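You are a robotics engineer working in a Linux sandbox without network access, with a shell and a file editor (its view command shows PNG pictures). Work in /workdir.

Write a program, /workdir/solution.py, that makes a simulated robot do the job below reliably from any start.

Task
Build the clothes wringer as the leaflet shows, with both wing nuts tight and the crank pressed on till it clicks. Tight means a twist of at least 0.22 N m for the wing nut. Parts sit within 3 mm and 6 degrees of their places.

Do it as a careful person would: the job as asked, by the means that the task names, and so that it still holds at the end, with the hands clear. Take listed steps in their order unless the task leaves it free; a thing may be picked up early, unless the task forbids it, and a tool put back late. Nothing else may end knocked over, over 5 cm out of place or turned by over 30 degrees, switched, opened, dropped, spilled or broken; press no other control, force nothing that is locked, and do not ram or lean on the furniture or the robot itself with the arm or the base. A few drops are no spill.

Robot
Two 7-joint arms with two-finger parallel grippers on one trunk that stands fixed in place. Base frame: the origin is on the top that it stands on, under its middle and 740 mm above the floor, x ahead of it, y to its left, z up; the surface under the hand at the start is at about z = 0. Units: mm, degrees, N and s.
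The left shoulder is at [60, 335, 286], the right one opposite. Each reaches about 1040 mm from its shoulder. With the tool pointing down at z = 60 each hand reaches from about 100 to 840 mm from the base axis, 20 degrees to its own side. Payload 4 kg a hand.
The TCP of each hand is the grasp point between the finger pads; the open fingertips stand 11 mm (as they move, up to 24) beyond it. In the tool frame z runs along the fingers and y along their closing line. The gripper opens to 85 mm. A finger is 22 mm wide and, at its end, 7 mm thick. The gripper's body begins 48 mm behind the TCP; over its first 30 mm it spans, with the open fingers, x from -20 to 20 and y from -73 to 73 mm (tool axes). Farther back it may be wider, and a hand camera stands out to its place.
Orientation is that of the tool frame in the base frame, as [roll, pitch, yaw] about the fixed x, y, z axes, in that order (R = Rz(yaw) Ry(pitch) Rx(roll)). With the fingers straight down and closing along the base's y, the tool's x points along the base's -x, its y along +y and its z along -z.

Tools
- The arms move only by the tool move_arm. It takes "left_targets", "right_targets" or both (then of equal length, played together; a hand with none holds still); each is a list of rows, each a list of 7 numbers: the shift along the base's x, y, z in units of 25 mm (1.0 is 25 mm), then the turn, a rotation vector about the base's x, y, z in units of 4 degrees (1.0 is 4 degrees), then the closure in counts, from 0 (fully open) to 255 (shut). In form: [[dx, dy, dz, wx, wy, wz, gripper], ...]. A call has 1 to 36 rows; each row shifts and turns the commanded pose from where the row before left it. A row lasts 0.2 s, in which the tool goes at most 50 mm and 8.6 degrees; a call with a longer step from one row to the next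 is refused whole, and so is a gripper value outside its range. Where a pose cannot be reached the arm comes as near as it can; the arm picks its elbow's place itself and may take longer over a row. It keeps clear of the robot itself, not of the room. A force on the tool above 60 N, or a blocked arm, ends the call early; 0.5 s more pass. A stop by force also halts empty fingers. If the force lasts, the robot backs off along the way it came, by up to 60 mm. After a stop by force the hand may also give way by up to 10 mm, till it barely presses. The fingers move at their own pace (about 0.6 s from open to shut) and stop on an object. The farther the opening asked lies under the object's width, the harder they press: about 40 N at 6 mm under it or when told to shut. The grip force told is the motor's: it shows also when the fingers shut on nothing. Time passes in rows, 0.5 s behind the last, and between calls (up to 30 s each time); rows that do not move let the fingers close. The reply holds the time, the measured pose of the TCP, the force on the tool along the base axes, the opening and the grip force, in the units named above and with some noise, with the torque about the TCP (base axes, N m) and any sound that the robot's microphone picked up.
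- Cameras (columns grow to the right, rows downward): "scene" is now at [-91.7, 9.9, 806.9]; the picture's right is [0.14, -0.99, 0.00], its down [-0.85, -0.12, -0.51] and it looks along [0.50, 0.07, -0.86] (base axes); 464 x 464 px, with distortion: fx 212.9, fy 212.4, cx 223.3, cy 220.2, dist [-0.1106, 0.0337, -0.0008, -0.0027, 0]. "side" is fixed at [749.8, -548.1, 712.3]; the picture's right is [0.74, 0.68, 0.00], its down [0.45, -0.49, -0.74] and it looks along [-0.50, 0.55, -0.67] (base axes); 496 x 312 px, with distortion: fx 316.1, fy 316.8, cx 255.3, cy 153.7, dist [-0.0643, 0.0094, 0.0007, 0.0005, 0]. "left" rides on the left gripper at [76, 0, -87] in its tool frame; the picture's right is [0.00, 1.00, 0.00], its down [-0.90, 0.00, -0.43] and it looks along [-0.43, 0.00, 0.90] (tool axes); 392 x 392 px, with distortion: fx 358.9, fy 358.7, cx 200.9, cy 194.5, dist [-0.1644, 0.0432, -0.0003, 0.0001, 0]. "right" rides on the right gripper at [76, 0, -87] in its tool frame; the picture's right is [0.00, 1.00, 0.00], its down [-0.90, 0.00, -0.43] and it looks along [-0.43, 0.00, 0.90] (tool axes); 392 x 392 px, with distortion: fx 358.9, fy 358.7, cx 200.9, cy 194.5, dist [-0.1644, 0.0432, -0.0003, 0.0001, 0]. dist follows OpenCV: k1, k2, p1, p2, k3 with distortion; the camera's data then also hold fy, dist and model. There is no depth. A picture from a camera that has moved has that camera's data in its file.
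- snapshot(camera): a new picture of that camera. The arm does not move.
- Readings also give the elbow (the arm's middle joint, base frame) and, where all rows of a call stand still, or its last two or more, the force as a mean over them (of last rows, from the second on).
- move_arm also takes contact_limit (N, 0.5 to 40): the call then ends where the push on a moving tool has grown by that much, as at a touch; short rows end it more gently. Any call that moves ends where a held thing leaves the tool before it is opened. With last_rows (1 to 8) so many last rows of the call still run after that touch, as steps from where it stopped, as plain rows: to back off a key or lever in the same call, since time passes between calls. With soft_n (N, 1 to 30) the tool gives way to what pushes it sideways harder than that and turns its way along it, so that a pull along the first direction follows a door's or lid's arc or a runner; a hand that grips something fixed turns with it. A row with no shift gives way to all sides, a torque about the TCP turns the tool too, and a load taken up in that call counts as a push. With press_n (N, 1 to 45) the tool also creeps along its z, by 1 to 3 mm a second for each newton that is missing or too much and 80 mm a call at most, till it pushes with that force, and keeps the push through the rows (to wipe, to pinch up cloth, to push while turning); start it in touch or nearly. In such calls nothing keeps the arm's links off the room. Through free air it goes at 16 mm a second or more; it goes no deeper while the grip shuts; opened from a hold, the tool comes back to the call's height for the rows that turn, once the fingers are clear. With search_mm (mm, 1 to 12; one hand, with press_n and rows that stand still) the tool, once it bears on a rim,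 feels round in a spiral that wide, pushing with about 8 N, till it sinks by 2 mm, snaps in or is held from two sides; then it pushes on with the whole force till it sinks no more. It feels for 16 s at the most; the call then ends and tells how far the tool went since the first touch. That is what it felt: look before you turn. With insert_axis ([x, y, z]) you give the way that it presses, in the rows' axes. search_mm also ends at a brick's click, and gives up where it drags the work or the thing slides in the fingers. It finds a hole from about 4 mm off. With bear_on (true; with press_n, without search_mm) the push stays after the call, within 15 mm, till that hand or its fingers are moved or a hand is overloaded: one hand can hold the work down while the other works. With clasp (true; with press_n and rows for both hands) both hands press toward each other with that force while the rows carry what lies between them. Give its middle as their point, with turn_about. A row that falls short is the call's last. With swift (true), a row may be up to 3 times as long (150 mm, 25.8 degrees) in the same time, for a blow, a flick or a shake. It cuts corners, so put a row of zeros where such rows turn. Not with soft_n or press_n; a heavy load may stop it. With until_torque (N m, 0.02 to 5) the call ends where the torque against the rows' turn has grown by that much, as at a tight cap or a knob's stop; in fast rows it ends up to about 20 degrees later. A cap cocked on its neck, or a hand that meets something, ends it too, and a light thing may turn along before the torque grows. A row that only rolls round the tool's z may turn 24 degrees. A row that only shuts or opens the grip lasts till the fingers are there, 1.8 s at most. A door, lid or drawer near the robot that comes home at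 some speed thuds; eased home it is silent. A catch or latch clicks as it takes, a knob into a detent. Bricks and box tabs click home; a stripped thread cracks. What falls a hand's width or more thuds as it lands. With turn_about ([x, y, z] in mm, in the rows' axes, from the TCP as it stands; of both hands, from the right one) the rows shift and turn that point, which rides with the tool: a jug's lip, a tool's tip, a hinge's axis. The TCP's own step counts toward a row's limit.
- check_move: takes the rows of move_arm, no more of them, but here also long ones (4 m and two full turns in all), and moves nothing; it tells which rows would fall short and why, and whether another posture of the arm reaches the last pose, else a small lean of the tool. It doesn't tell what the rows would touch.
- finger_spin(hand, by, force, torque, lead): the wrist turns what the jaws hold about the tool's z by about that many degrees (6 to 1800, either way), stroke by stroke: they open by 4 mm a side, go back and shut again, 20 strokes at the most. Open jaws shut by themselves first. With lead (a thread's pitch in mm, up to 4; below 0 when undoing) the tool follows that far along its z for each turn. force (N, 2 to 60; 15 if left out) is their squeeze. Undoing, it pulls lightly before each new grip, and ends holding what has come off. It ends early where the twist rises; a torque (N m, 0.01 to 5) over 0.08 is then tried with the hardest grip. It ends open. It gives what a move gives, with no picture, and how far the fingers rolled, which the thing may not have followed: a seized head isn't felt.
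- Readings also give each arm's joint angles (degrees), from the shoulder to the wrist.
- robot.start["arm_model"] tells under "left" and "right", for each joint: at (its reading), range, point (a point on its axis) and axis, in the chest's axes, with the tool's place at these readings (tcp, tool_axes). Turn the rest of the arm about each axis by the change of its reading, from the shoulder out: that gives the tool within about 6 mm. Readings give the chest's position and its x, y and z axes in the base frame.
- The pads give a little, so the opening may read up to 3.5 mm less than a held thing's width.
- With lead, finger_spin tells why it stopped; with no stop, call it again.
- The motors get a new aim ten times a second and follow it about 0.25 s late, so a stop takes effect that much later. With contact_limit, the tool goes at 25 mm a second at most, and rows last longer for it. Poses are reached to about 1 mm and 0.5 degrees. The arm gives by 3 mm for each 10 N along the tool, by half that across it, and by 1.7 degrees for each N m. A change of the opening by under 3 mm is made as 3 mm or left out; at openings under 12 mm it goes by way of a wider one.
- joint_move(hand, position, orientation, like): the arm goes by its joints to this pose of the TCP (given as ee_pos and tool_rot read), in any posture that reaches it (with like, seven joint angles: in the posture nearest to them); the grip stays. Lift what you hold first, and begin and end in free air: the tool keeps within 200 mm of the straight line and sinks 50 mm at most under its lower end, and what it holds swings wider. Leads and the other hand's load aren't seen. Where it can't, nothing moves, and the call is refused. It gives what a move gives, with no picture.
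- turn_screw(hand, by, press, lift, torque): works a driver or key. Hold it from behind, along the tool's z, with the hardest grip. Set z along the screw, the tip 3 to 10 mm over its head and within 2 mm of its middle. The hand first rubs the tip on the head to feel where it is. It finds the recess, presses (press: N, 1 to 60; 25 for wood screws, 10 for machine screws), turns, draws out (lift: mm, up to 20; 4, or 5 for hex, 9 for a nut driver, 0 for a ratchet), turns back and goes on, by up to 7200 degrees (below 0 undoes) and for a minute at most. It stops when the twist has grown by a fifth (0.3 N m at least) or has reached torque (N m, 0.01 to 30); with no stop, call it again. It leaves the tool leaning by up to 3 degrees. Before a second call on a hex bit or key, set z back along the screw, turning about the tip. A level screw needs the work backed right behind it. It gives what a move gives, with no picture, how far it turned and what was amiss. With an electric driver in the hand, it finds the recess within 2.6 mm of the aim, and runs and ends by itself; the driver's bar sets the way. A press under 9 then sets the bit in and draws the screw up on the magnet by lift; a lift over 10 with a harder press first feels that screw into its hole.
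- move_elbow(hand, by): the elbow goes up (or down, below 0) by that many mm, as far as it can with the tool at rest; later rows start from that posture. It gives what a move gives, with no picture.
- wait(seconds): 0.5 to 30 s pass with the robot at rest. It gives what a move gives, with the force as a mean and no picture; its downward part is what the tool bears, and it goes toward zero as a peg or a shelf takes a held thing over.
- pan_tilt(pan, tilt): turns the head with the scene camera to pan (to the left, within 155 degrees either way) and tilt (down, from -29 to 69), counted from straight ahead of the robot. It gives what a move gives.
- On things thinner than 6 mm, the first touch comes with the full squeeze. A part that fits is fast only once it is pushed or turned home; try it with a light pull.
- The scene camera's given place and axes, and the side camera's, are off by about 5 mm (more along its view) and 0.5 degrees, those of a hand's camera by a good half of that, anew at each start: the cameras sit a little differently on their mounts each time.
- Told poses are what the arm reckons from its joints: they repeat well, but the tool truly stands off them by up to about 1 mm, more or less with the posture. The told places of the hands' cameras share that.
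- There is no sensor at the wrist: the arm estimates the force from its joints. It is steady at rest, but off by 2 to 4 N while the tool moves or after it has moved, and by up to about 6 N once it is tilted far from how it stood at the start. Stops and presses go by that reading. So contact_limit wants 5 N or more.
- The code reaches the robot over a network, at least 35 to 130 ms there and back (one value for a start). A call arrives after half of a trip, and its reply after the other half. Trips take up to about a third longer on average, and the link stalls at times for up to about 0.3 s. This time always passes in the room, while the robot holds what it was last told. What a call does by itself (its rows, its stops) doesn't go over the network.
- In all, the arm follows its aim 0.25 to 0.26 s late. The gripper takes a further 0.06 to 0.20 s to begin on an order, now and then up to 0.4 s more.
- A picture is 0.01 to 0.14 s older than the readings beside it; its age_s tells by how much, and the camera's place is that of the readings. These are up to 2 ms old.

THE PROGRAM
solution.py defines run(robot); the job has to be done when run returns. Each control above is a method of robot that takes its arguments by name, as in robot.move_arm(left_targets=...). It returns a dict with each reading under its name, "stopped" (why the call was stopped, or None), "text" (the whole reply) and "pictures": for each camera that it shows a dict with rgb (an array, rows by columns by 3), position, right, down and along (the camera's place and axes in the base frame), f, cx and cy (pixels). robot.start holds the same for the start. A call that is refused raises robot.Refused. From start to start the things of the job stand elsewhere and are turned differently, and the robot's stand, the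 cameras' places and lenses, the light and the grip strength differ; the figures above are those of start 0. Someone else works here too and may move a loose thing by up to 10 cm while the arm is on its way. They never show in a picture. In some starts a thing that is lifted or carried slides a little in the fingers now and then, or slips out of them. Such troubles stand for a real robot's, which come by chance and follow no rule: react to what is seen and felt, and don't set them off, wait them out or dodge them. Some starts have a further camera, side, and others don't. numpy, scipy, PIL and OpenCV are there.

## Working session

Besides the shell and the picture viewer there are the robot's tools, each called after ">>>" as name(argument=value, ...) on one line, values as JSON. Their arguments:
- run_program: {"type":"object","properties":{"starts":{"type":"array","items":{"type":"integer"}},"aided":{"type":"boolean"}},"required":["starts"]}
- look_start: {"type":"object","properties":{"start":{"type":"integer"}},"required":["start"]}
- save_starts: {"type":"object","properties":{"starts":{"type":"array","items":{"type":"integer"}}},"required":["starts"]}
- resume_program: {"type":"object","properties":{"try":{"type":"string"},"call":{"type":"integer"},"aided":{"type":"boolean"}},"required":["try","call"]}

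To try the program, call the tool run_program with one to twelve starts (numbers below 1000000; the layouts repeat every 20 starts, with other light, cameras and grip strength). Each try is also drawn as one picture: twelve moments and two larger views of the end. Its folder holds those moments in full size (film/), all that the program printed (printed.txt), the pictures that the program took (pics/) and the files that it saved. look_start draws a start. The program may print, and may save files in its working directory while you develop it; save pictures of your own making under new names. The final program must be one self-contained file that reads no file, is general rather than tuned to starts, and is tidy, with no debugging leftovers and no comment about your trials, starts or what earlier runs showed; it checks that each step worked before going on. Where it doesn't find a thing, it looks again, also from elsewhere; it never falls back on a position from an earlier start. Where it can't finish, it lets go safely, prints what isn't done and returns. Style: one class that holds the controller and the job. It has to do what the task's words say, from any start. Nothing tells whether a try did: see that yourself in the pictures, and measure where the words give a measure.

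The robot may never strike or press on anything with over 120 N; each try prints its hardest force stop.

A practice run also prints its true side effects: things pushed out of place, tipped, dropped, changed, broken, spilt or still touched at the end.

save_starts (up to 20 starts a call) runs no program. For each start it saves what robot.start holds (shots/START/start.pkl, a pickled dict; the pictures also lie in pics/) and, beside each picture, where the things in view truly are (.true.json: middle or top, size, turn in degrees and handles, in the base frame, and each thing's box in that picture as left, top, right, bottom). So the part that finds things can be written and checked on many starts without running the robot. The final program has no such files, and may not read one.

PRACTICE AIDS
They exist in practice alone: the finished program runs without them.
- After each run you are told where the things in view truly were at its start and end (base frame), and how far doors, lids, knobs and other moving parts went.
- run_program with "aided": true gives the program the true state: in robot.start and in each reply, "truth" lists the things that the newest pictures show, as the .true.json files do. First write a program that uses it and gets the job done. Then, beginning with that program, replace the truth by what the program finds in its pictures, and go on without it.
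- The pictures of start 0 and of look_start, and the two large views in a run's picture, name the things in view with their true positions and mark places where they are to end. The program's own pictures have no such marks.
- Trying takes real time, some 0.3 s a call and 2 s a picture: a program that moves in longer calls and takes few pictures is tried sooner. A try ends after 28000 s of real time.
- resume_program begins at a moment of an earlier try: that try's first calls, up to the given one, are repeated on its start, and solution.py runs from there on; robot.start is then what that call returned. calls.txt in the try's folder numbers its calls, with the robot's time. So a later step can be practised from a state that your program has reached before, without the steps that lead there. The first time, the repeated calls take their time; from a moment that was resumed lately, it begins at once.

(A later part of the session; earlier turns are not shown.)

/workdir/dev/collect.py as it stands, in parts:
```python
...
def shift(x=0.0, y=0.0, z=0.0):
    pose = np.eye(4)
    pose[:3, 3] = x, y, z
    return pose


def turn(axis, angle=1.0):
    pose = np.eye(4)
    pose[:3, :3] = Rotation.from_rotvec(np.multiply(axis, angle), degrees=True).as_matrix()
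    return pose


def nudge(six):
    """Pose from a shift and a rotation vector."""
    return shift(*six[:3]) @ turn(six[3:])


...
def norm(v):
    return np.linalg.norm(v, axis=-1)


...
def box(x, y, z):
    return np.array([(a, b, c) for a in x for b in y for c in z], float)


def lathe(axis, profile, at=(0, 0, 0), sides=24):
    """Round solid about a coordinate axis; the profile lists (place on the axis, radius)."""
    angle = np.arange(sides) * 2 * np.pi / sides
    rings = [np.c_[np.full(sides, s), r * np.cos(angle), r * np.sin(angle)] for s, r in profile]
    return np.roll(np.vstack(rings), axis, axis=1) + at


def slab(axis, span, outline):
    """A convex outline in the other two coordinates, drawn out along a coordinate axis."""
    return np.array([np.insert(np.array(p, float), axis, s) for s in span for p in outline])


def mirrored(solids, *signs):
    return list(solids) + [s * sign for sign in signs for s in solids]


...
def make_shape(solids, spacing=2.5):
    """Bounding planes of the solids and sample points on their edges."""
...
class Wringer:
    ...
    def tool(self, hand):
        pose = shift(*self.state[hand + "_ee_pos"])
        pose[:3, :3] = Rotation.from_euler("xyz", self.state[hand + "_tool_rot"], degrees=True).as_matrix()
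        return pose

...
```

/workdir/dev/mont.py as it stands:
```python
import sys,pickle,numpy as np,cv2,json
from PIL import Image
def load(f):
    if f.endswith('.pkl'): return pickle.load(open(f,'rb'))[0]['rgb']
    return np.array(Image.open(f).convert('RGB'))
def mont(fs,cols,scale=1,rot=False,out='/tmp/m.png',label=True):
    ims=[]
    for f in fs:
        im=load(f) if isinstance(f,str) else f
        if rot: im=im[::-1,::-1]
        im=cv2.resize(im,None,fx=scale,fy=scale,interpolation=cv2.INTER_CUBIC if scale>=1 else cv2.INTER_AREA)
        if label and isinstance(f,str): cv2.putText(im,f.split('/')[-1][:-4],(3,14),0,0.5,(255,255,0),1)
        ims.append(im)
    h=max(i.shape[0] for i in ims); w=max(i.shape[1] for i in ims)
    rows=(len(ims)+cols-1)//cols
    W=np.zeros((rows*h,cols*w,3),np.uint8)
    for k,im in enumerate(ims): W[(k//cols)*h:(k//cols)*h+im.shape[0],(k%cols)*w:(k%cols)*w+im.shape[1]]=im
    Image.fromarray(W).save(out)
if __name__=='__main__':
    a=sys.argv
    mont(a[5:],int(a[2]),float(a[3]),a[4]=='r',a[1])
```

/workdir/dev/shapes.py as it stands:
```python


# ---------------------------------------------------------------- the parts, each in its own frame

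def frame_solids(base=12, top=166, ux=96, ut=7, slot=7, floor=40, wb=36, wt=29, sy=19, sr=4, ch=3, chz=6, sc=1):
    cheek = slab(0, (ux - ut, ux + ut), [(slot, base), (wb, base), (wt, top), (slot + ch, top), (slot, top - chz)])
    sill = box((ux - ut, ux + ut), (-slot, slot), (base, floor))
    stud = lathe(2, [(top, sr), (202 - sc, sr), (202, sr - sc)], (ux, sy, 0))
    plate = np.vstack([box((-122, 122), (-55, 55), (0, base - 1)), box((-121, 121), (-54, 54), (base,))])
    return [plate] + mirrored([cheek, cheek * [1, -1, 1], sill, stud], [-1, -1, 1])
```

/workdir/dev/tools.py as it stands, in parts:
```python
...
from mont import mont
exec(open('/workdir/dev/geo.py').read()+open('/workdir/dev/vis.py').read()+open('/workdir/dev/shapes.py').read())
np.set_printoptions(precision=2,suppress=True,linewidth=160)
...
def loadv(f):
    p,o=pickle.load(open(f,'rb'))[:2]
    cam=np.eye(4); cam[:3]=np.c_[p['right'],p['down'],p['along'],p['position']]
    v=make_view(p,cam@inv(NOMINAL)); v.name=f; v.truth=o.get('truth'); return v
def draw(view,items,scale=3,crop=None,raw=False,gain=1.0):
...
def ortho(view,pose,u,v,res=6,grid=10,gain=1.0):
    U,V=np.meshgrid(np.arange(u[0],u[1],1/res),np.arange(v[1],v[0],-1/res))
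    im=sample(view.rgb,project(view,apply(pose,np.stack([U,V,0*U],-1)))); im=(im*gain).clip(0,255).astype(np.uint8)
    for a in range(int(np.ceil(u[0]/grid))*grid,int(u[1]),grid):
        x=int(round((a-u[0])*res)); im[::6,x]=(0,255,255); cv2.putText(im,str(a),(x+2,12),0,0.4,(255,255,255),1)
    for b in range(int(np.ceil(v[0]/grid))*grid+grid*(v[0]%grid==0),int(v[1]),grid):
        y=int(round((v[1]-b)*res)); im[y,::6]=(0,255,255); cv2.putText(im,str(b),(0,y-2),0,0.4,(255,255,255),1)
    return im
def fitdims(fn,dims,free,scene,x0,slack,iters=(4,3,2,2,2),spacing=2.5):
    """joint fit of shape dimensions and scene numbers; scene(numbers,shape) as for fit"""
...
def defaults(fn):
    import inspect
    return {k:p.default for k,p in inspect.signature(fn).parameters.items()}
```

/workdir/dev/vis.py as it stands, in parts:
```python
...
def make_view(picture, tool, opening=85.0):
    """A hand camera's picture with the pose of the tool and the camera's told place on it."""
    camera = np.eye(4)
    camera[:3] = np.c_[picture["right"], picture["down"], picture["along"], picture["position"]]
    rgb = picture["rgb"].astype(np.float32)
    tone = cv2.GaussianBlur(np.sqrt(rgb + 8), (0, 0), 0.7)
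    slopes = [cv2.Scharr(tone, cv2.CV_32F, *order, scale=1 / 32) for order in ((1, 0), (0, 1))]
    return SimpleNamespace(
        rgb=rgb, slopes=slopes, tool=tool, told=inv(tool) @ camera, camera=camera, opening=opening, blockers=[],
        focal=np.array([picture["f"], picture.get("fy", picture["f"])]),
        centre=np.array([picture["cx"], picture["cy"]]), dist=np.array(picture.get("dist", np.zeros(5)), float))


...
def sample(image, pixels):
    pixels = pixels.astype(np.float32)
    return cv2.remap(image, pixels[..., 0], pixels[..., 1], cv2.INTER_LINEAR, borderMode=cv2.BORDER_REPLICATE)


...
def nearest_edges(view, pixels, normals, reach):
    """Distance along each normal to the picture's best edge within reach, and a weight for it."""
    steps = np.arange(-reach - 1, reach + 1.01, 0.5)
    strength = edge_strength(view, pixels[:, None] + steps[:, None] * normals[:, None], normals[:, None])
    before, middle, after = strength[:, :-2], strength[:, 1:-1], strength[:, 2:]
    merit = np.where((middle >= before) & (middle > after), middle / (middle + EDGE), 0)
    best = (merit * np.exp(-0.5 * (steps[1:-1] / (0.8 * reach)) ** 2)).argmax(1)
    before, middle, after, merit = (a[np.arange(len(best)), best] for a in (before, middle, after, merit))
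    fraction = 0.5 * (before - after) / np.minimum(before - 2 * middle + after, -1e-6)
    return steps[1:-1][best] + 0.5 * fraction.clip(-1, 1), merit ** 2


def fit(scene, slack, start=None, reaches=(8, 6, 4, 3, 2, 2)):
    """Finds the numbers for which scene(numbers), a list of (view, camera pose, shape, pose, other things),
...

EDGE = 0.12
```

View /tmp/a.png

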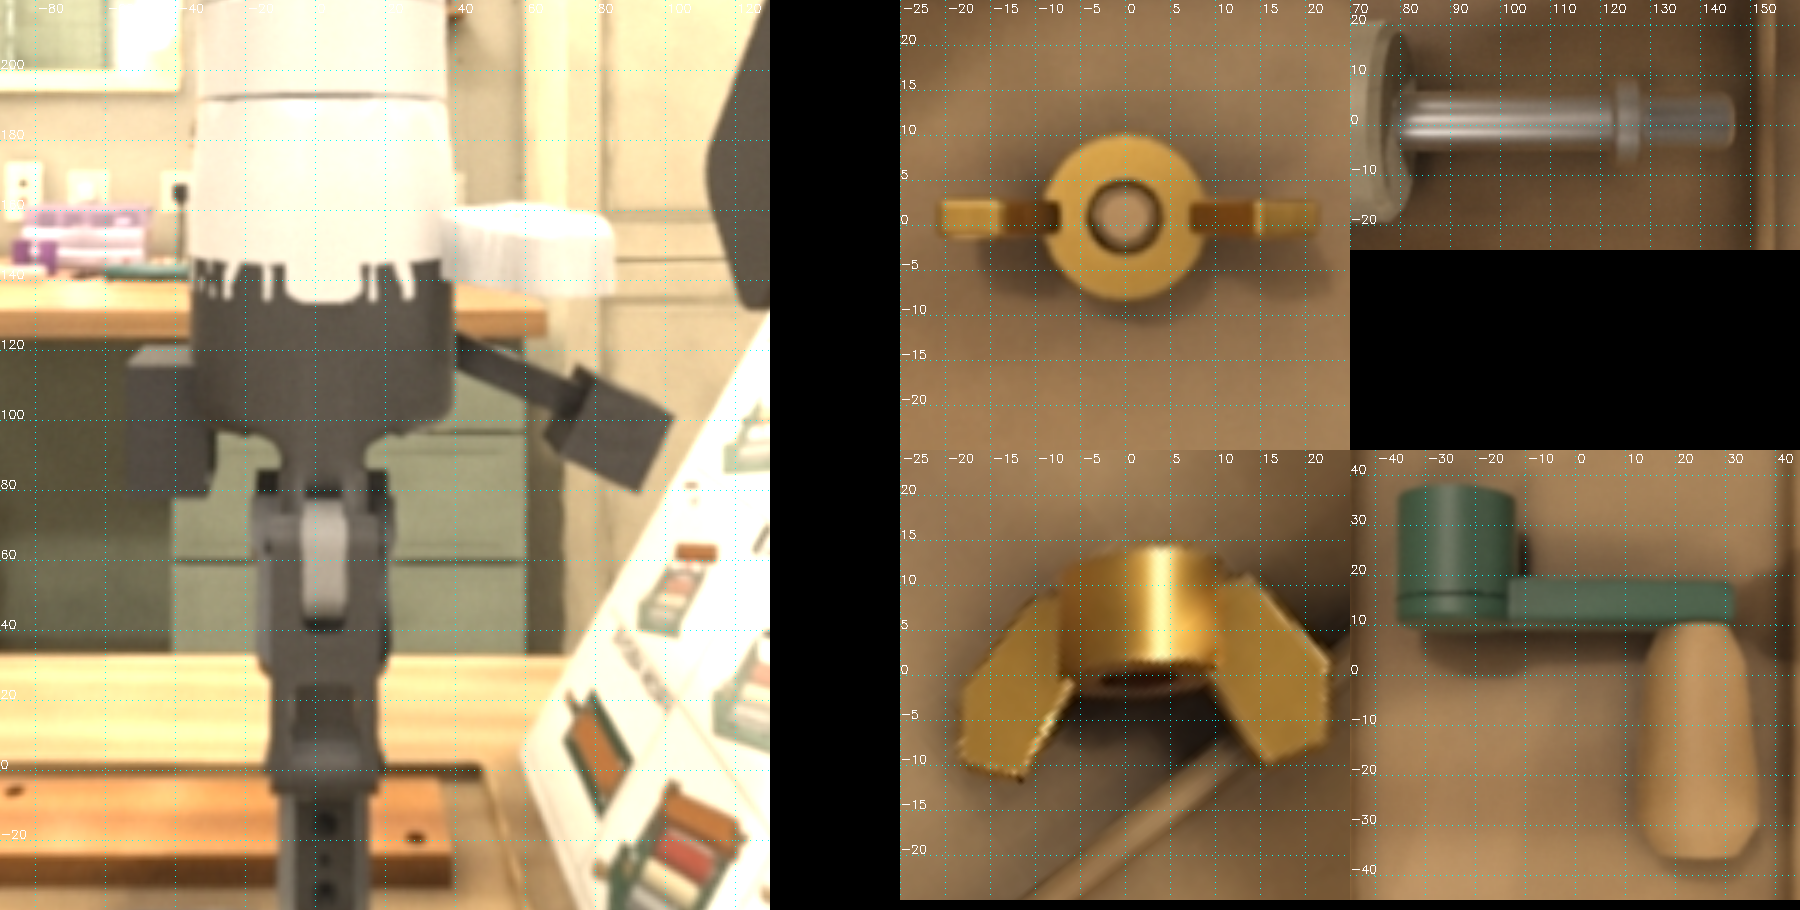

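```bash
cd /workdir
python3 - <<'E'
s=open('/workdir/dev/vis.py').read()
s=s.replace("tone = cv2.GaussianBlur(np.sqrt(rgb + 8), (0, 0), 0.7)","tone = cv2.GaussianBlur((rgb / 255) ** GAMMA, (0, 0), 0.7)")
s=s.replace("rgb=rgb, slopes=slopes,","rgb=rgb, slopes=slopes, level=cv2.GaussianBlur(norm(tone), (0, 0), 3) + 0.25 * np.median(norm(tone)),")
s=s.replace("""    before, middle, after = strength[:, :-2]""","""    strength /= sample(view.level, pixels[:, None]) * GAMMA
    before, middle, after = strength[:, :-2]""")
s=s.replace("EDGE = 0.12","EDGE = 0.02\nGAMMA = 1.0")
open('/workdir/dev/vis.py','w').write(s)
E
cat >> dev/tools.py <<'E'
SETS=['/workdir/runs/006_start3','/workdir/runs/006_start16']+[f'/workdir/runs/007_start{s}' for s in (12,25,49,77,104,131)]
def truth(d,name): return [t for t in json.load(open(d+'/truth.json')) if t['name']==name]
fing=make_shape(mirrored([box((-13,13),(41,75),(-60,13))],[1,-1,1]))
E
cat > /tmp/t.py <<'E'
exec(open('/workdir/dev/tools.py').read())
GAMMA=float(sys.argv[1])
d0=defaults(frame_solids); d0.update(ux=95,wt=28,sy=18,floor=44,top=165.5,wb=37)
cal={}
for D in SETS[int(sys.argv[2]):int(sys.argv[3])]:
  for h in ('left','right'):
    V=[loadv(f'{D}/{h}_{n}.pkl') for n in ('c0','c1','c2','c3','s1')]
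    t=truth(D,'wringer frame')[0]; F0=shift(*t['centre'][:2])@turn(Z,t['yaw'])
    for v in V: v.blockers=[(fing,v.tool)]
    def scene(x,sh): return [(v,v.tool@v.told@nudge(x[3:9]),sh,F0@nudge([x[0],x[1],0,0,0,x[2]]),()) for v in V]
    sl=[2,2,1,3,3,3,.3,.3,.3]
    sh=make_shape(frame_solids(**d0))
    x=fit(lambda x:scene(x,sh),sl,reaches=(14,12,10,8,6,4))
    x,d=fitdims(frame_solids,d0,['base','top','ux','ut','slot','floor','wb','wt','sy','ch'],scene,x,sl,iters=(3,2,2))
    cal[D,h]=x
pickle.dump(cal,open('/tmp/cal.pkl','wb'))
E
for g in 0.5 1 2.2; do echo G $g; python3 /tmp/t.py $g 0 2; done
```

```text
G 0.5
x [-0.53  0.63 -0.37  0.1  -0.43  4.49 -0.01 -0.1   0.11] med res 0.42
{'base': (13.14, 0.45), 'top': (165.27, 0.41), 'ux': (94.92, 0.16), 'ut': (6.6, 0.08), 'slot': (6.91, 0.12), 'floor': (43.49, 0.96), 'wb': (37.13, 0.21), 'wt': (27.83, 0.16), 'sy': (18.13, 0.17), 'ch': (2.58, 0.27)}
x [-1.49  1.19 -0.   -4.37 -0.46 -3.99 -0.28  0.06 -0.22] med res 0.449
{'base': (12.05, 0.51), 'top': (165.07, 0.43), 'ux': (94.8, 0.14), 'ut': (6.52, 0.09), 'slot': (7.0, 0.13), 'floor': (43.35, 1.07), 'wb': (37.17, 0.25), 'wt': (27.69, 0.17), 'sy': (18.2, 0.18), 'ch': (2.46, 0.29)}
x [ 0.23 -1.5  -0.44  1.65 -3.73 -4.75 -0.4   0.05 -0.22] med res 0.419
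{'base': (12.98, 0.46), 'top': (165.82, 0.4), 'ux': (94.71, 0.12), 'ut': (6.6, 0.08), 'slot': (6.85, 0.11), 'floor': (43.98, 0.99), 'wb': (37.4, 0.28), 'wt': (27.83, 0.17), 'sy': (17.99, 0.15), 'ch': (2.59, 0.29)}
x [-1.15 -0.5  -0.39 -0.6  -0.97 -2.77 -0.1  -0.11 -0.13] med res 0.435
{'base': (14.02, 0.47), 'top': (165.99, 0.38), 'ux': (94.95, 0.16), 'ut': (6.6, 0.09), 'slot': (6.84, 0.11), 'floor': (44.26, 1.02), 'wb': (36.98, 0.24), 'wt': (27.93, 0.16), 'sy': (18.29, 0.16), 'ch': (2.61, 0.26)}
G 1
x [-0.55  0.63 -0.35  0.08 -0.31  4.65  0.01 -0.1   0.09] med res 0.413
{'base': (13.31, 0.46), 'top': (165.37, 0.42), 'ux': (94.85, 0.16), 'ut': (6.61, 0.09), 'slot': (6.86, 0.12), 'floor': (43.64, 1.04), 'wb': (37.2, 0.21), 'wt': (27.86, 0.16), 'sy': (18.07, 0.17), 'ch': (2.62, 0.27)}
x [-1.48  1.19 -0.01 -4.36 -0.45 -3.94 -0.28  0.06 -0.21] med res 0.441
{'base': (12.36, 0.52), 'top': (165.17, 0.44), 'ux': (94.77, 0.14), 'ut': (6.55, 0.09), 'slot': (6.97, 0.13), 'floor': (43.49, 1.08), 'wb': (37.29, 0.26), 'wt': (27.74, 0.17), 'sy': (18.19, 0.18), 'ch': (2.49, 0.29)}
x [ 0.23 -1.49 -0.45  1.66 -3.73 -4.7  -0.41  0.05 -0.21] med res 0.418
{'base': (13.08, 0.46), 'top': (165.87, 0.41), 'ux': (94.69, 0.13), 'ut': (6.61, 0.08), 'slot': (6.83, 0.11), 'floor': (44.02, 1.01), 'wb': (37.42, 0.28), 'wt': (27.83, 0.17), 'sy': (17.98, 0.16), 'ch': (2.62, 0.3)}
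x [-1.15 -0.49 -0.38 -0.59 -0.93 -2.63 -0.1  -0.11 -0.13] med res 0.435
{'base': (14.15, 0.47), 'top': (166.07, 0.39), 'ux': (94.89, 0.17), 'ut': (6.6, 0.09), 'slot': (6.8, 0.11), 'floor': (44.46, 1.03), 'wb': (37.05, 0.24), 'wt': (27.96, 0.17), 'sy': (18.26, 0.16), 'ch': (2.66, 0.26)}
G 2.2
x [-0.56  0.64 -0.32  0.02 -0.05  5.3   0.06 -0.08  0.06] med res 0.411
{'base': (13.47, 0.5), 'top': (165.44, 0.45), 'ux': (94.65, 0.18), 'ut': (6.63, 0.09), 'slot': (6.77, 0.12), 'floor': (43.91, 1.12), 'wb': (37.39, 0.22), 'wt': (27.89, 0.16), 'sy': (18.05, 0.18), 'ch': (2.69, 0.29)}
x [-1.48  1.19 -0.03 -4.34 -0.36 -3.58 -0.27  0.05 -0.19] med res 0.444
{'base': (13.04, 0.56), 'top': (165.26, 0.47), 'ux': (94.7, 0.16), 'ut': (6.62, 0.09), 'slot': (6.83, 0.14), 'floor': (43.85, 1.2), 'wb': (37.55, 0.27), 'wt': (27.86, 0.18), 'sy': (18.11, 0.19), 'ch': (2.64, 0.31)}
x [ 0.22 -1.47 -0.47  1.71 -3.65 -4.54 -0.4   0.04 -0.2 ] med res 0.418
{'base': (13.25, 0.48), 'top': (165.95, 0.43), 'ux': (94.63, 0.13), 'ut': (6.63, 0.09), 'slot': (6.78, 0.12), 'floor': (44.21, 1.08), 'wb': (37.51, 0.3), 'wt': (27.84, 0.18), 'sy': (17.95, 0.16), 'ch': (2.63, 0.32)}
x [-1.14 -0.47 -0.35 -0.61 -0.8  -2.21 -0.09 -0.1  -0.15] med res 0.432
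{'base': (14.4, 0.49), 'top': (166.22, 0.4), 'ux': (94.71, 0.18), 'ut': (6.63, 0.09), 'slot': (6.7, 0.12), 'floor': (44.98, 1.1), 'wb': (37.23, 0.26), 'wt': (27.99, 0.18), 'sy': (18.18, 0.17), 'ch': (2.75, 0.27)}
```

```bash
cd /workdir; python3 /tmp/t.py 1 0 8 | grep '^x'; cat > /tmp/t2.py <<'E'
exec(open('/workdir/dev/tools.py').read())
cal=pickle.load(open('/tmp/cal.pkl','rb'))
def L(D,h,n):
    x=cal[D,h]; v=loadv(f'{D}/{h}_{n}.pkl'); v.camera=v.tool@v.told@nudge(x[3:9]); t=truth(D,'wringer frame')[0]
    v.F=shift(*t['centre'][:2])@turn(Z,t['yaw'])@nudge([x[0],x[1],0,0,0,x[2]]); return v
ims=[]
v=L(SETS[0],'left','s0')
ims.append(ortho(v,v.tool@shift(11,0,0)@np.array([[0,0,1,0],[1,0,0,0],[0,-1,0,0],[0,0,0,1.]]),(25,70),(-20,40),res=9,grid=5,gain=2.5))
ims.append(ortho(v,v.tool@shift(0,42.6,0)@np.array([[1,0,0,0],[0,0,1,0],[0,-1,0,0],[0,0,0,1.]]),(-22,23),(-20,40),res=9,grid=5,gain=2.5))
v=L(SETS[3],'right','s0')
ims.append(ortho(v,v.tool@shift(11,0,0)@np.array([[0,0,1,0],[1,0,0,0],[0,-1,0,0],[0,0,0,1.]]),(25,70),(-20,40),res=9,grid=5,gain=2.5))
ims.append(ortho(v,v.tool@shift(0,42.6,0)@np.array([[1,0,0,0],[0,0,1,0],[0,-1,0,0],[0,0,0,1.]]),(-22,23),(-20,40),res=9,grid=5,gain=2.5))
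mont(ims,4,out='/tmp/a.png')
x=pickle.load(open('/tmp/x0.pkl','rb')); F=shift(385,101,0)@turn(Z,-4)@nudge([x[0],x[1],0,0,0,x[2]])
def L(n):
    v=loadv('/workdir/runs/004_start0/'+n+'.pkl'); v.camera=v.tool@v.told@nudge(x[3:9]); return v
YZ=np.array([[0,0,1,0],[1,0,0,0],[0,1,0,0],[0,0,0,1.]])
ims=[ortho(L('d4'),F@shift(-102,0,0)@YZ,(-35,35),(140,210),res=7,grid=10,gain=2),ortho(L('d1'),F@shift(0,0,166),(-130,-60),(-35,35),res=7,gain=1.7),ortho(L('d7'),F@shift(0,0,18),(20,125),(-60,60),res=4,gain=2)]
mont(ims,3,out='/tmp/b.png')
mont(['/tmp/a.png','/tmp/b.png'],1,out='/tmp/a.png',label=False)
E
python3 /tmp/t2.py
```

```text
x [-0.55  0.63 -0.35  0.08 -0.31  4.65  0.01 -0.1   0.09] med res 0.413
x [-1.48  1.19 -0.01 -4.36 -0.45 -3.94 -0.28  0.06 -0.21] med res 0.441
x [ 0.23 -1.49 -0.45  1.66 -3.73 -4.7  -0.41  0.05 -0.21] med res 0.418
x [-1.15 -0.49 -0.38 -0.59 -0.93 -2.63 -0.1  -0.11 -0.13] med res 0.435
x [ 1.04  0.26  0.27  0.05  3.36 -4.89  0.02  0.18  0.04] med res 0.442
x [ 1.08 -0.09  0.53  0.03  2.47 -2.16 -0.24  0.17 -0.15] med res 0.463
x [ 1.23  1.56  0.11 -2.15  0.97 -6.14  0.23  0.21  0.06] med res 0.431
x [ 0.98  0.61 -0.17 -1.35  0.12  4.66 -0.05 -0.01  0.21] med res 0.449
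x [ 0.58  0.57 -0.6   1.11 -1.85 -2.82 -0.19 -0.14  0.25] med res 0.457
x [ 0.95  0.5  -0.44  2.07 -3.4  -0.37 -0.28  0.13  0.04] med res 0.406
x [ 0.52 -0.05 -0.22  2.04  2.36  0.36 -0.22 -0.14 -0.14] med res 0.458
x [ 0.84 -0.17 -0.03 -0.82 -3.77 -2.39 -0.06 -0.13  0.29] med res 0.401
x [-0.26  0.36 -0.47  0.88 -2.03  2.15  0.02 -0.25  0.26] med res 0.399
x [-0.35  0.28 -0.53 -1.79  0.09 -3.8  -0.03  0.05  0.08] med res 0.416
x [-0.06  0.32  0.36  0.99 -0.93 -4.31  0.02 -0.16 -0.12] med res 0.414
x [ 0.61 -0.96  0.36  0.94 -3.61 -1.15 -0.19  0.01 -0.24] med res 0.433
```

View /tmp/a.png

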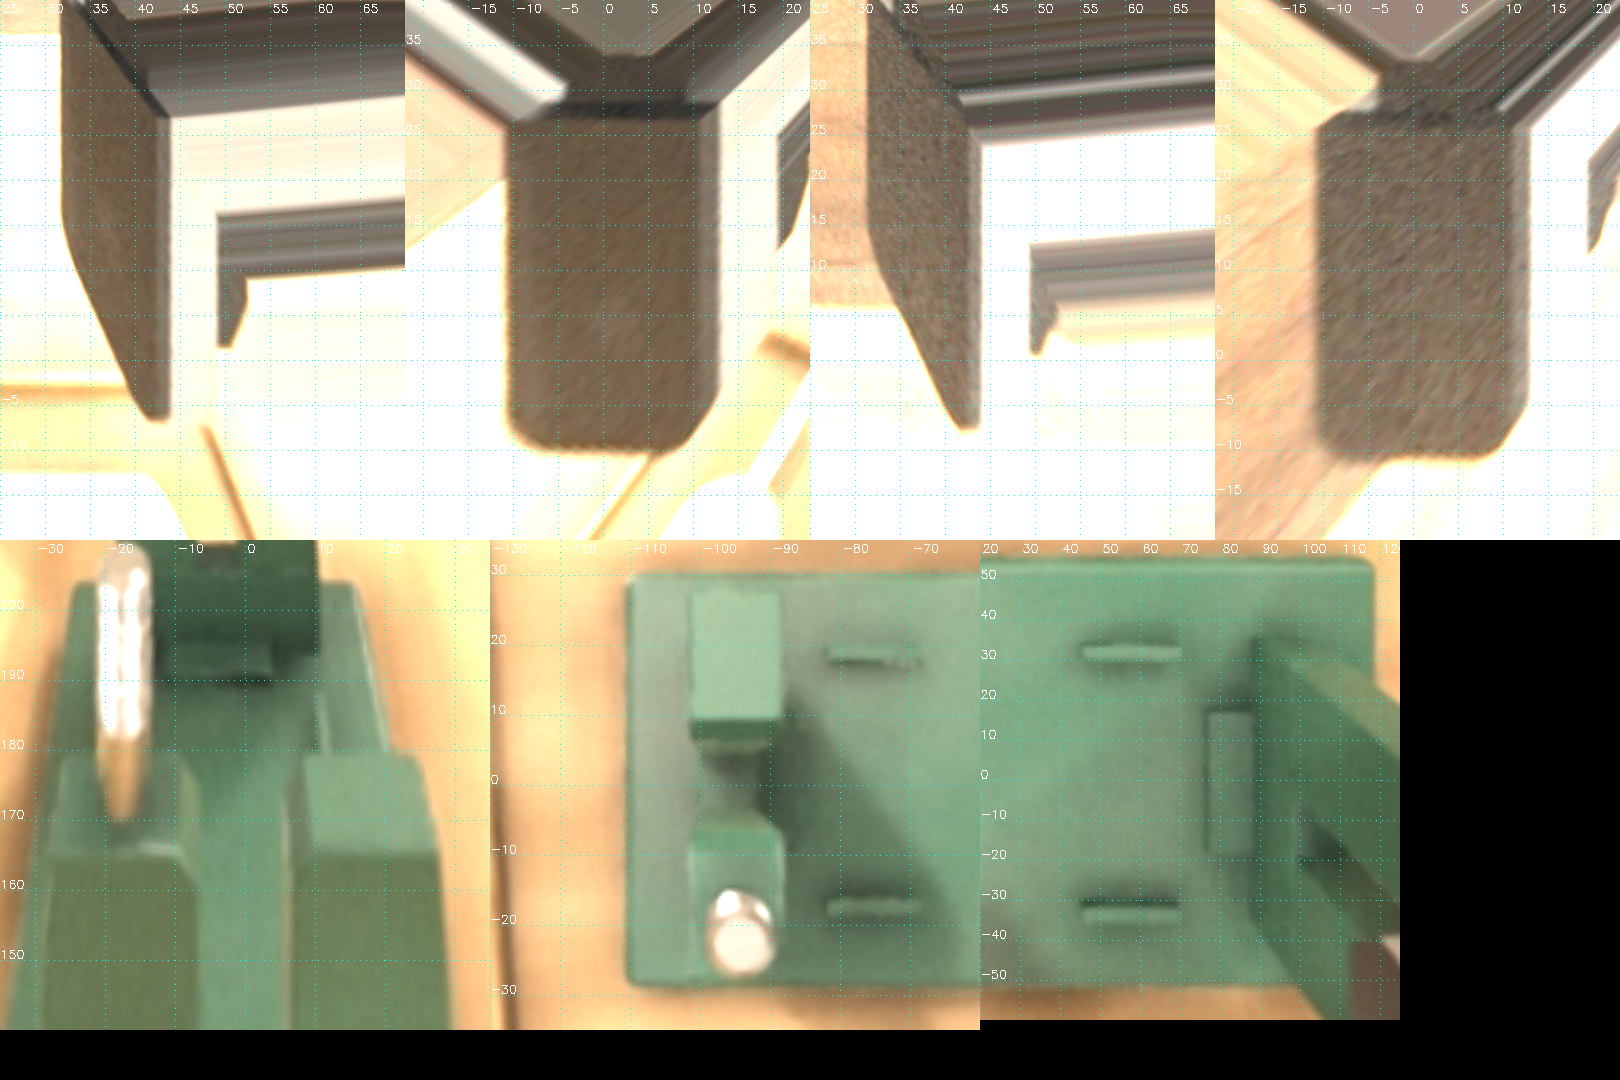

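```bash
cd /workdir; cat > dev/shapes.py <<'E'


# ---------------------------------------------------------------- the parts, each in its own frame

def frame_solids(base=13.5, top=165.8, ux=95, ut=6.6, slot=6.85, floor=44, wb=37.2, wt=27.9, sy=18, sr=3.8, ch=2.6, chz=5,
                 px=121.5, py=54.5, pc=1.5, st=201.5):
    cheek = slab(0, (ux - ut, ux + ut), [(slot, base), (wb, base), (wt, top), (slot + ch, top), (slot, top - chz)])
    sill = box((ux - ut, ux + ut), (-slot, slot), (base, floor))
    stud = lathe(2, [(top, sr), (st, sr)], (ux, sy, 0))
    plate = box((-px, px), (-py, py), (pc, base))
    return [plate] + mirrored([cheek, cheek * [1, -1, 1], sill, stud], [-1, -1, 1])


def pad_solids(g=42.6, t=6.5, w=11, tip=11, cx=4, cz=4, top=-26.5):
    pad = slab(1, (g, g + t), [(-w, top), (w, top), (w, tip - cz), (w - cx, tip), (cx - w, tip), (-w, tip - cz)])
    return mirrored([pad], [1, -1, 1])
E
cat > /tmp/t.py <<'E'
exec(open('/workdir/dev/tools.py').read())
cal=pickle.load(open('/tmp/cal.pkl','rb'))
data=[]
for D in SETS:
  for h in ('left','right'):
    V=[loadv(f'{D}/{h}_{n}.pkl') for n in ('c0','c1','c2','c3','s1')]
    P=[loadv(f'{D}/{h}_{n}.pkl') for n in ('s0','s1','c1')]
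    t=truth(D,'wringer frame')[0]; F0=shift(*t['centre'][:2])@turn(Z,t['yaw'])
    for v in V: v.blockers=[(fing,v.tool)]
    data.append((D,h,V,P,F0))
sl=[2,2,1,3,3,3,.3,.3,.3]
df=defaults(frame_solids); dp=defaults(pad_solids)
def one(x,e,fs,ps):
    D,h,V,P,F0=e
    return [(v,v.tool@v.told@nudge(x[3:9]),fs,F0@nudge([x[0],x[1],0,0,0,x[2]]),()) for v in V]+[(v,v.tool@v.told@nudge(x[3:9]),ps,v.tool,()) for v in P]
import io,contextlib
for it in range(3):
    fs=make_shape(frame_solids(**df)); ps=make_shape(pad_solids(**dp),1.5)
    A=[];B=[];C=[]
    for e in data:
        x=cal[e[0],e[1]]
        x=fit(lambda x:one(x,e,fs,ps),sl,start=x,reaches=(8,6,4,3) if it==0 else (3,))
        with contextlib.redirect_stdout(io.StringIO()):
            x1,d1=fitdims(pad_solids,dp,['t','w','tip','cx','cz','top'],lambda x,sh:one(x,e,fs,sh),x,sl,iters=(2,),spacing=1.5)
            x2,d2=fitdims(frame_solids,df,['base','top','ux','ut','slot','floor','wb','wt','sy','ch','px','py','pc','st','sr'],lambda x,sh:one(x,e,sh,ps),x,sl,iters=(2,))
        cal[e[0],e[1]]=x; A.append(list(d1.values())); B.append(list(d2.values())); C.append(x)
    dp=dict(zip(dp,np.mean(A,0))); df=dict(zip(df,np.mean(B,0)))
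    print({k:(round(float(v),2),round(float(s),2)) for (k,v),s in zip(dp.items(),np.std(A,0))})
    print({k:(round(float(v),2),round(float(s),2)) for (k,v),s in zip(df.items(),np.std(B,0))})
    print(np.mean(C,0),np.std(C,0))
print(np.array(C))
pickle.dump(cal,open('/workdir/dev/cal.pkl','wb'))
ims=[]
for e in data[:4]:
    v,c,s,p,o=one(cal[e[0],e[1]],e,fs,ps)[5]; v.camera=c; ims.append(draw(v,[(s,p)],3,gain=2)[:480])
mont(ims,2,0.75,out='/tmp/a.png')
E
time python3 /tmp/t.py
```

```text
{'g': (42.6, 0.0), 't': (6.62, 0.04), 'w': (10.9, 0.04), 'tip': (10.7, 0.7), 'cx': (3.19, 0.07), 'cz': (3.34, 0.07), 'top': (-26.57, 0.7)}
{'base': (12.99, 1.27), 'top': (165.72, 0.73), 'ux': (94.94, 0.12), 'ut': (6.62, 0.03), 'slot': (6.88, 0.05), 'floor': (44.04, 0.52), 'wb': (37.24, 0.17), 'wt': (27.86, 0.08), 'sy': (18.05, 0.11), 'sr': (3.43, 0.12), 'ch': (2.6, 0.07), 'chz': (5.0, 0.0), 'px': (121.76, 0.24), 'py': (54.62, 0.2), 'pc': (4.04, 0.92), 'st': (201.54, 0.54)}
[ 0.26  0.19 -0.14  0.03 -0.56 -1.82 -0.09 -0.03  0.02] [0.8  0.73 0.31 1.67 2.19 3.49 0.17 0.12 0.17]
{'g': (42.6, 0.0), 't': (6.63, 0.04), 'w': (10.9, 0.04), 'tip': (10.85, 0.71), 'cx': (2.9, 0.05), 'cz': (3.29, 0.08), 'top': (-26.38, 0.7)}
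{'base': (12.21, 0.91), 'top': (165.71, 0.71), 'ux': (94.95, 0.12), 'ut': (6.62, 0.03), 'slot': (6.89, 0.04), 'floor': (44.06, 0.55), 'wb': (37.3, 0.16), 'wt': (27.87, 0.08), 'sy': (18.1, 0.12), 'sr': (3.24, 0.09), 'ch': (2.6, 0.07), 'chz': (5.0, 0.0), 'px': (121.91, 0.19), 'py': (54.89, 0.09), 'pc': (6.13, 0.77), 'st': (201.92, 0.6)}
[ 0.26  0.18 -0.12  0.01 -0.62 -1.86 -0.11 -0.02  0.01] [0.8  0.74 0.32 1.67 2.19 3.5  0.17 0.12 0.16]
{'g': (42.6, 0.0), 't': (6.62, 0.04), 'w': (10.9, 0.04), 'tip': (10.74, 0.71), 'cx': (2.75, 0.06), 'cz': (3.3, 0.09), 'top': (-26.48, 0.71)}
{'base': (11.54, 0.77), 'top': (165.56, 0.69), 'ux': (94.94, 0.14), 'ut': (6.61, 0.04), 'slot': (6.88, 0.05), 'floor': (44.01, 0.59), 'wb': (37.34, 0.15), 'wt': (27.87, 0.08), 'sy': (18.14, 0.12), 'sr': (3.16, 0.07), 'ch': (2.6, 0.07), 'chz': (5.0, 0.0), 'px': (121.94, 0.21), 'py': (55.06, 0.07), 'pc': (7.66, 0.76), 'st': (201.93, 0.65)}
[ 0.25  0.18 -0.12  0.   -0.71 -1.74 -0.12 -0.02  0.01] [0.8  0.74 0.33 1.65 2.2  3.5  0.17 0.12 0.16]
[[-0.54  0.64 -0.39  0.22 -0.62  4.89 -0.03 -0.13  0.14]
 [-1.49  1.19 -0.16 -4.19 -0.1  -5.22 -0.29  0.01 -0.04]
 [ 0.24 -1.56 -0.49  1.52 -4.37 -5.05 -0.52  0.07 -0.17]
 [-1.17 -0.52 -0.45 -0.69 -0.44 -3.76 -0.06 -0.11 -0.09]
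 [ 1.01  0.26  0.37  0.13  2.94 -4.29 -0.03  0.18 -0.01]
 [ 1.09 -0.1   0.23  1.2   2.64 -0.98 -0.27 -0.05  0.1 ]
 [ 1.18  1.54  0.07 -1.69  1.39 -7.08  0.21  0.14  0.13]
 [ 0.98  0.58 -0.1  -1.45  0.65  4.08  0.03  0.01  0.16]
 [ 0.6   0.58 -0.5   1.24 -2.11 -2.79 -0.24 -0.15  0.17]
 [ 0.96  0.48 -0.41  2.15 -3.47 -0.57 -0.3   0.12  0.01]
 [ 0.49 -0.02 -0.1   1.72  1.93  1.66 -0.26 -0.07 -0.24]
 [ 0.85 -0.18  0.09 -0.99 -3.72 -2.78 -0.03 -0.09  0.18]
 [-0.32  0.37 -0.48  0.93 -1.92  3.32  0.05 -0.26  0.26]
 [-0.34  0.32 -0.33 -1.98  0.06 -4.73 -0.04  0.09 -0.1 ]
 [-0.09  0.33  0.37  0.84 -1.3  -3.89 -0.03 -0.13 -0.1 ]
 [ 0.6  -1.01  0.44  1.12 -2.9  -0.62 -0.06 -0.02 -0.31]]
real	0m21.531s
user	0m25.726s
sys	0m1.062s
```

View /tmp/a.png

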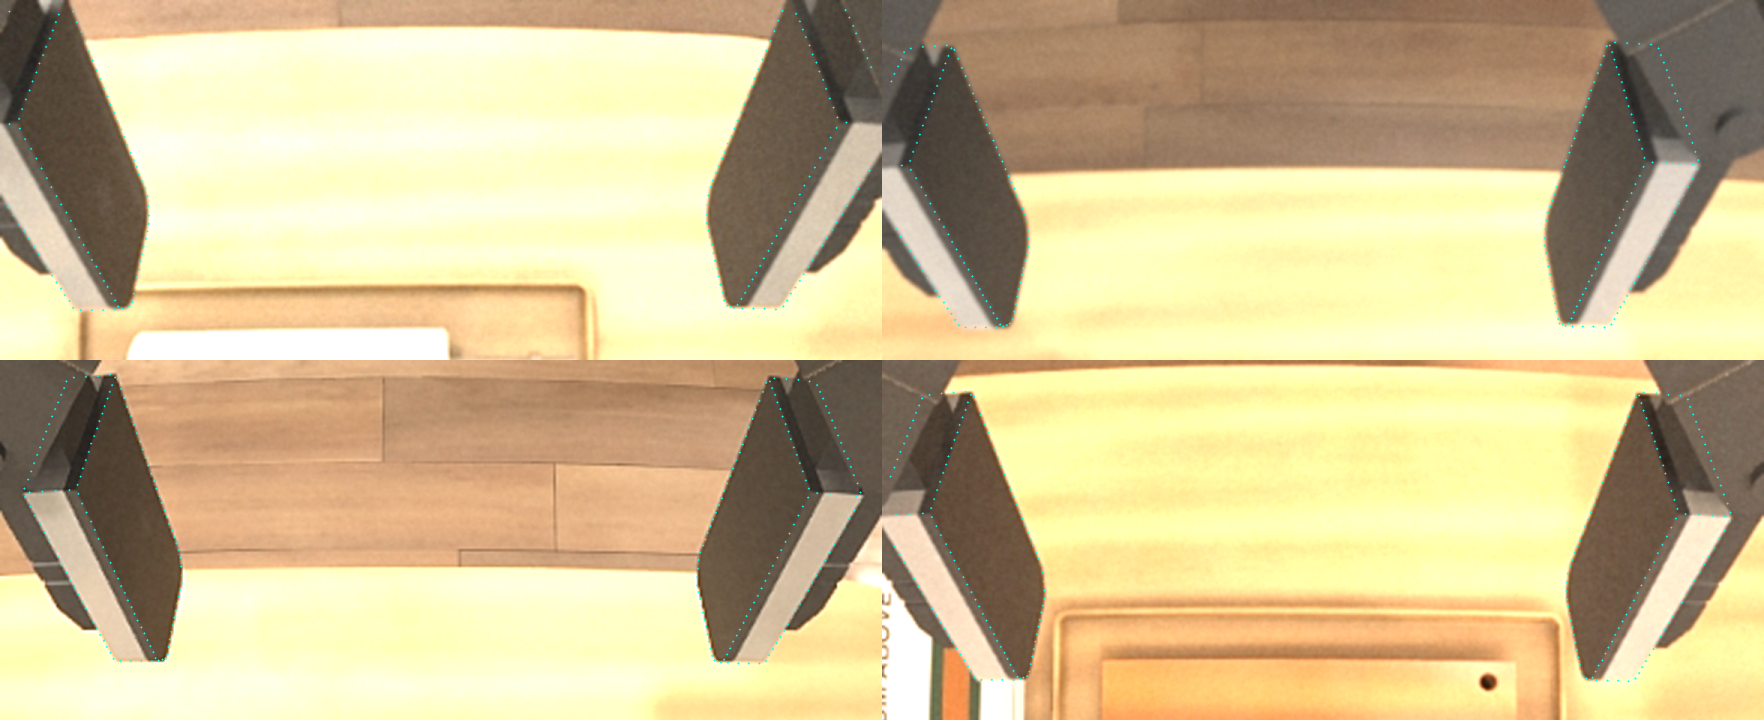

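```bash
cd /workdir; cat > dev/shapes.py <<'E'


def frame_solids(base=11.5, top=165.8, ux=95, ut=6.6, slot=6.85, floor=44, wb=37.3, wt=27.9, sy=18, sr=3.8, ch=2.6, chz=5,
                 px=122, py=55, pc=2, st=202):
    cheek = slab(0, (ux - ut, ux + ut), [(slot, base), (wb, base), (wt, top), (slot + ch, top), (slot, top - chz)])
    sill = box((ux - ut, ux + ut), (-slot, slot), (base, floor))
    stud = lathe(2, [(top, sr), (st, sr)], (ux, sy, 0))
    plate = box((-px, px), (-py, py), (pc, base))
    return [plate] + mirrored([cheek, cheek * [1, -1, 1], sill, stud], [-1, -1, 1])


def pad_solids(g=42.6, t=6.6, w=10.9, tip=10.9, cx=2.8, cz=3.3, top=-26.4):
    pad = slab(1, (g, g + t), [(-w, top), (w, top), (w, tip - cz), (w - cx, tip), (cx - w, tip), (-w, tip - cz)])
    return mirrored([pad], [1, -1, 1])


def block_solids(h=11, a=13, b=8, w=13, web=6):
    return [box((-b, b), (-web, web), (-h, h))] + mirrored([box((b, a), (-w, w), (-h, h))], [-1, 1, 1])


def pan_solids(a=75, b=29, h=22, t=1):
    return [box((-a, a), (-b, b), (0, 1))] + mirrored([box((-a, a), (b - t, b), (0, h)), box((a - t, a), (-b, b), (0, h))], [-1, -1, 1])


def roller_solids(r=20, l=82.5, c=1.5, s=5, e=110, c0=123.5, c1=127.5, cr=8, tip=146, long=0):
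    body = lathe(0, [(-l, r - c), (c - l, r), (l - c, r), (l, r - c)], sides=32)
    if long:
        return [body, lathe(0, [(-e, s), (tip, s)]), lathe(0, [(c0, cr), (c1, cr)])]
    return [body, lathe(0, [(-e, s), (e, s)])]


def spring_solids(w=13, t=3, x1=17, z1=14, x2=52, z2=9.5, x3=86, z3=0, x4=106, tw=5, z4=0):
    def piece(a, za, b, zb, half):
        return slab(1, (-half, half), [(a, za), (b, zb), (b, zb + t), (a, za + t)])
    return [piece(-x1, z1, x1, z1, w)] + mirrored([piece(x1, z1, x2, z2, w), piece(x2, z2, x3, z3, w), piece(x3, z4, x4, z4, tw)], [-1, 1, 1])


def bar_solids(a=110, b=29, h=16, hx=95, hy=18, r=4.8):
    return [box((-a, a), (-b, b), (0, h))] + mirrored([lathe(2, [(h - 1, r), (h + 0.3, r)], (hx, hy, 0), 16)], [-1, -1, 1])


def nut_solids(r=9, h=12, t=2, x1=12, z1=2, x2=20, z2=11.5, x3=20, z3=21, x4=14, z4=23, x5=7.5, bore=4):
    wing = slab(1, (-t, t), [(x5, z1), (x1, z1), (x2, z2), (x3, z3), (x4, z4), (x5, h)])
    return [lathe(2, [(0, r), (h, r)]), lathe(2, [(h - 1, bore), (h + 0.3, bore)], sides=12)] + mirrored([wing], [-1, 1, 1])


def crank_solids(r=12, l=26, a0=17, aw=7, al=55, hz=48, h1=6, h2=9.5, h3=12, h4=8, x2=33, x3=63, x4=70):
    return [lathe(0, [(0, r), (l, r)]), box((a0, l), (-aw, aw), (-al, -9)),
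            lathe(0, [(l, h1), (x2, h2), (x3, h3), (x4, h4)], (0, 0, -hz))]
E
cat >> dev/tools.py <<'E'
def L(D,h,n):
    cal=pickle.load(open('/workdir/dev/cal.pkl','rb'))
    x=cal[D,h]; v=loadv(f'{D}/{h}_{n}.pkl' if os.path.exists(f'{D}/{h}_{n}.pkl') else f'{D}/{n}.pkl'); v.camera=v.tool@v.told@nudge(x[3:9]); v.blockers=[(fing,v.tool)]
    return v
R4='/workdir/runs/004_start0'
E
cat > /tmp/t.py <<'E'
exec(open('/workdir/dev/tools.py').read())
cal=pickle.load(open('/workdir/dev/cal.pkl','rb'))
fs=make_shape(frame_solids()); ps=make_shape(pad_solids(),1.5); F0=shift(385,101,0)@turn(Z,-4)
for h,fv,pv in (('left',[f'd{i}' for i in range(8)],['c0','c6','d0']),('right',['b2','b3','b4'],['a0','b1','b2'])):
    V=[loadv(f'{R4}/{n}.pkl') for n in fv]; P=[loadv(f'{R4}/{n}.pkl') for n in pv]
    for v in V: v.blockers=[(fing,v.tool)]
    x=fit(lambda x:[(v,v.tool@v.told@nudge(x[3:9]),fs,F0@nudge([x[0],x[1],0,0,0,x[2]]),()) for v in V]+[(v,v.tool@v.told@nudge(x[3:9]),ps,v.tool,()) for v in P],[1,1,.4,2,2,3,.2,.2,.2],reaches=(20,16,12,8,6,4,3,2,2))
    print(x); cal[R4,h]=x
pickle.dump(cal,open('/workdir/dev/cal.pkl','wb'))
ims=[]
def dims(fn,items,free,sl=(2,2,.5,.01,.01,2),show=(0,),spacing=1.5,scale=4,**kw):
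    d=defaults(fn); d.update(kw); sh=make_shape(fn(**d),spacing)
    def scene(x,sh): return [(v,v.camera,sh,shift(*x[6*i:6*i+3])@shift(*P[:3,3])@turn(x[6*i+3:6*i+6])@shift(*-P[:3,3])@P,()) for i,(v,P) in enumerate(items)]
    x=fit(lambda x:scene(x,sh),list(sl)*len(items),reaches=(8,6,4))
    print(fn.__name__,kw)
    x,d=fitdims(fn,d,free,scene,x,list(sl)*len(items),iters=(4,3,3,2,2),spacing=spacing)
    sh=make_shape(fn(**d),spacing)
    for i in show:
        v,c,s,p,o=scene(x,sh)[i]; ims.append(draw(v,[(s,p)],scale,crop=460,gain=1.3))
def TP(D,n,j,z=None):
    t=truth(D,n)[j]; c=t['centre']; return shift(c[0],c[1],c[2] if z is None else z)@turn(Z,t['yaw'])
dims(block_solids,[(L(D,'right',f'bearing-block{j}'),TP(D,'bearing block',j)) for D in SETS for j in (0,1)],['h','a','b','w','web'])
dims(block_solids,[(L(D,'right',f'pressure-block{j}'),TP(D,'pressure block',j)) for D in SETS for j in (0,1)],['h','a','b','w','web'],h=14)
dims(pan_solids,[(L(D,'left','drip-pan0'),TP(D,'drip pan',0,4)) for D in SETS]+[(L(R4,'left',n),shift(280,293,4)) for n in ('c4','c5')],['a','b','h','t'],show=(8,),scale=1.5,spacing=3)
dims(roller_solids,[(L(D,'left','top-roller0'),TP(D,'top roller',0)@turn(Z,90)) for D in SETS],['r','l','s','e'],scale=1.5,spacing=3)
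dims(roller_solids,[(L(D,'left',n),TP(D,'crank roller',0)@turn(Z,90)@shift(-18)) for D in SETS for n in ('crank-roller0','s0')]+[(L(R4,'left',n),shift(262,441,24)) for n in ('c0','c1','c2','c3')],['r','l','s','e','c0','c1','cr','tip'],long=1,show=(18,),scale=1.5,spacing=3)
dims(spring_solids,[(L(D,'right',n),TP(D,'leaf spring',0,4)) for D in SETS for n in ('leaf-spring0','pressure-block0')],list(defaults(spring_solids)),show=(1,3),scale=1.5,spacing=3)
dims(bar_solids,[(L(D,'right',n),TP(D,'top bar',0,4)) for D in SETS for n in ('top-bar0','pressure-block0')],list(defaults(bar_solids)),scale=1.5,spacing=3)
it=[]
for D in SETS:
    for j,t in enumerate(truth(D,'wing nut')):
        it.append((L(D,'left',f'wing-nut{j}'),TP(D,'wing nut',j,4) if t['tilt']==0 else TP(D,'wing nut',j)@turn(X,90)@shift(0,0,-11.5)))
dims(nut_solids,it,list(defaults(nut_solids)),show=(0,1,3),sl=(2,2,.5,1,1,2),spacing=1,scale=6)
CR=turn(Z,-90)@turn(X,90)@shift(-35,0,24)
dims(crank_solids,[(L(D,'right','wringer-crank0'),TP(D,'wringer crank',0)@CR) for D in SETS]+[(L(R4,'right',n),shift(178,-9,17)@CR) for n in ('b2','b3','b4')],list(defaults(crank_solids)),sl=(2,2,1,5,5,2),show=(0,9,10),scale=2.2)
mont(ims,4,out='/tmp/a.png')
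E
python3 /tmp/t.py | cut -c1-330 | awk '/^x /{p=1} p&&/med res/{print "res",$NF; p=0; next} !p{print}'
```

```text
[-0.17  1.07  0.13  2.71  0.78  1.25 -0.16 -0.1  -0.21]
[ 1.37  2.19 -0.34  0.69  1.23 -1.02  0.39 -0.01 -0.03]
block_solids {}
res 0.228
{'h': (10.66, 0.22), 'a': (12.51, 0.07), 'b': (8.18, 0.08), 'w': (12.73, 0.06), 'web': (5.98, 0.07)}
block_solids {'h': 14}
res 0.29
{'h': (14.03, 0.18), 'a': (12.55, 0.07), 'b': (8.13, 0.07), 'w': (12.85, 0.05), 'web': (5.86, 0.08)}
pan_solids {}
res 0.339
{'a': (73.84, 0.12), 'b': (28.2, 0.05), 'h': (22.38, 0.37), 't': (-0.04, 0.07)}
roller_solids {}
res 0.27
{'r': (19.85, 0.08), 'l': (79.65, 0.15), 's': (3.73, 0.15), 'e': (109.89, 0.25)}
roller_solids {'long': 1}
res 0.234
{'r': (19.96, 0.05), 'l': (79.77, 0.1), 's': (3.53, 0.09), 'e': (110.02, 0.22), 'c0': (122.34, 0.25), 'c1': (126.59, 0.28), 'cr': (8.96, 0.29), 'tip': (145.7, 0.26)}
spring_solids {}
res 0.155
{'w': (12.95, 0.06), 't': (3.59, 0.19), 'x1': (18.05, 1.37), 'z1': (13.56, 0.69), 'x2': (50.54, 1.86), 'z2': (8.39, 0.75), 'x3': (84.75, 0.28), 'z3': (0.56, 0.74), 'x4': (105.79, 0.35), 'tw': (5.59, 0.11), 'z4': (0.53, 0.73)}
bar_solids {}
res 0.137
{'a': (110.05, 0.17), 'b': (29.05, 0.06), 'h': (16.14, 0.16), 'hx': (94.95, 0.17), 'hy': (18.09, 0.16), 'r': (4.65, 0.1)}
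nut_solids {}
res 0.307
{'r': (9.05, 0.07), 'h': (12.13, 0.17), 't': (1.6, 0.07), 'x1': (11.54, 0.29), 'z1': (2.62, 0.25), 'x2': (19.5, 0.19), 'z2': (12.23, 0.37), 'x3': (19.86, 0.17), 'z3': (21.09, 0.28), 'x4': (12.86, 0.16), 'z4': (22.67, 0.24), 'x5': (7.19, 0.21), 'bore': (4.34, 0.1)}
crank_solids {}
res 0.314
{'r': (11.7, 0.09), 'l': (24.47, 0.15), 'a0': (16.37, 0.16), 'aw': (6.44, 0.18), 'al': (53.65, 0.27), 'hz': (47.26, 0.25), 'h1': (6.78, 0.27), 'h2': (10.09, 0.19), 'h3': (12.27, 0.16), 'h4': (7.75, 0.3), 'x2': (32.42, 0.84), 'x3': (63.04, 0.44), 'x4': (69.51, 0.36)}
```

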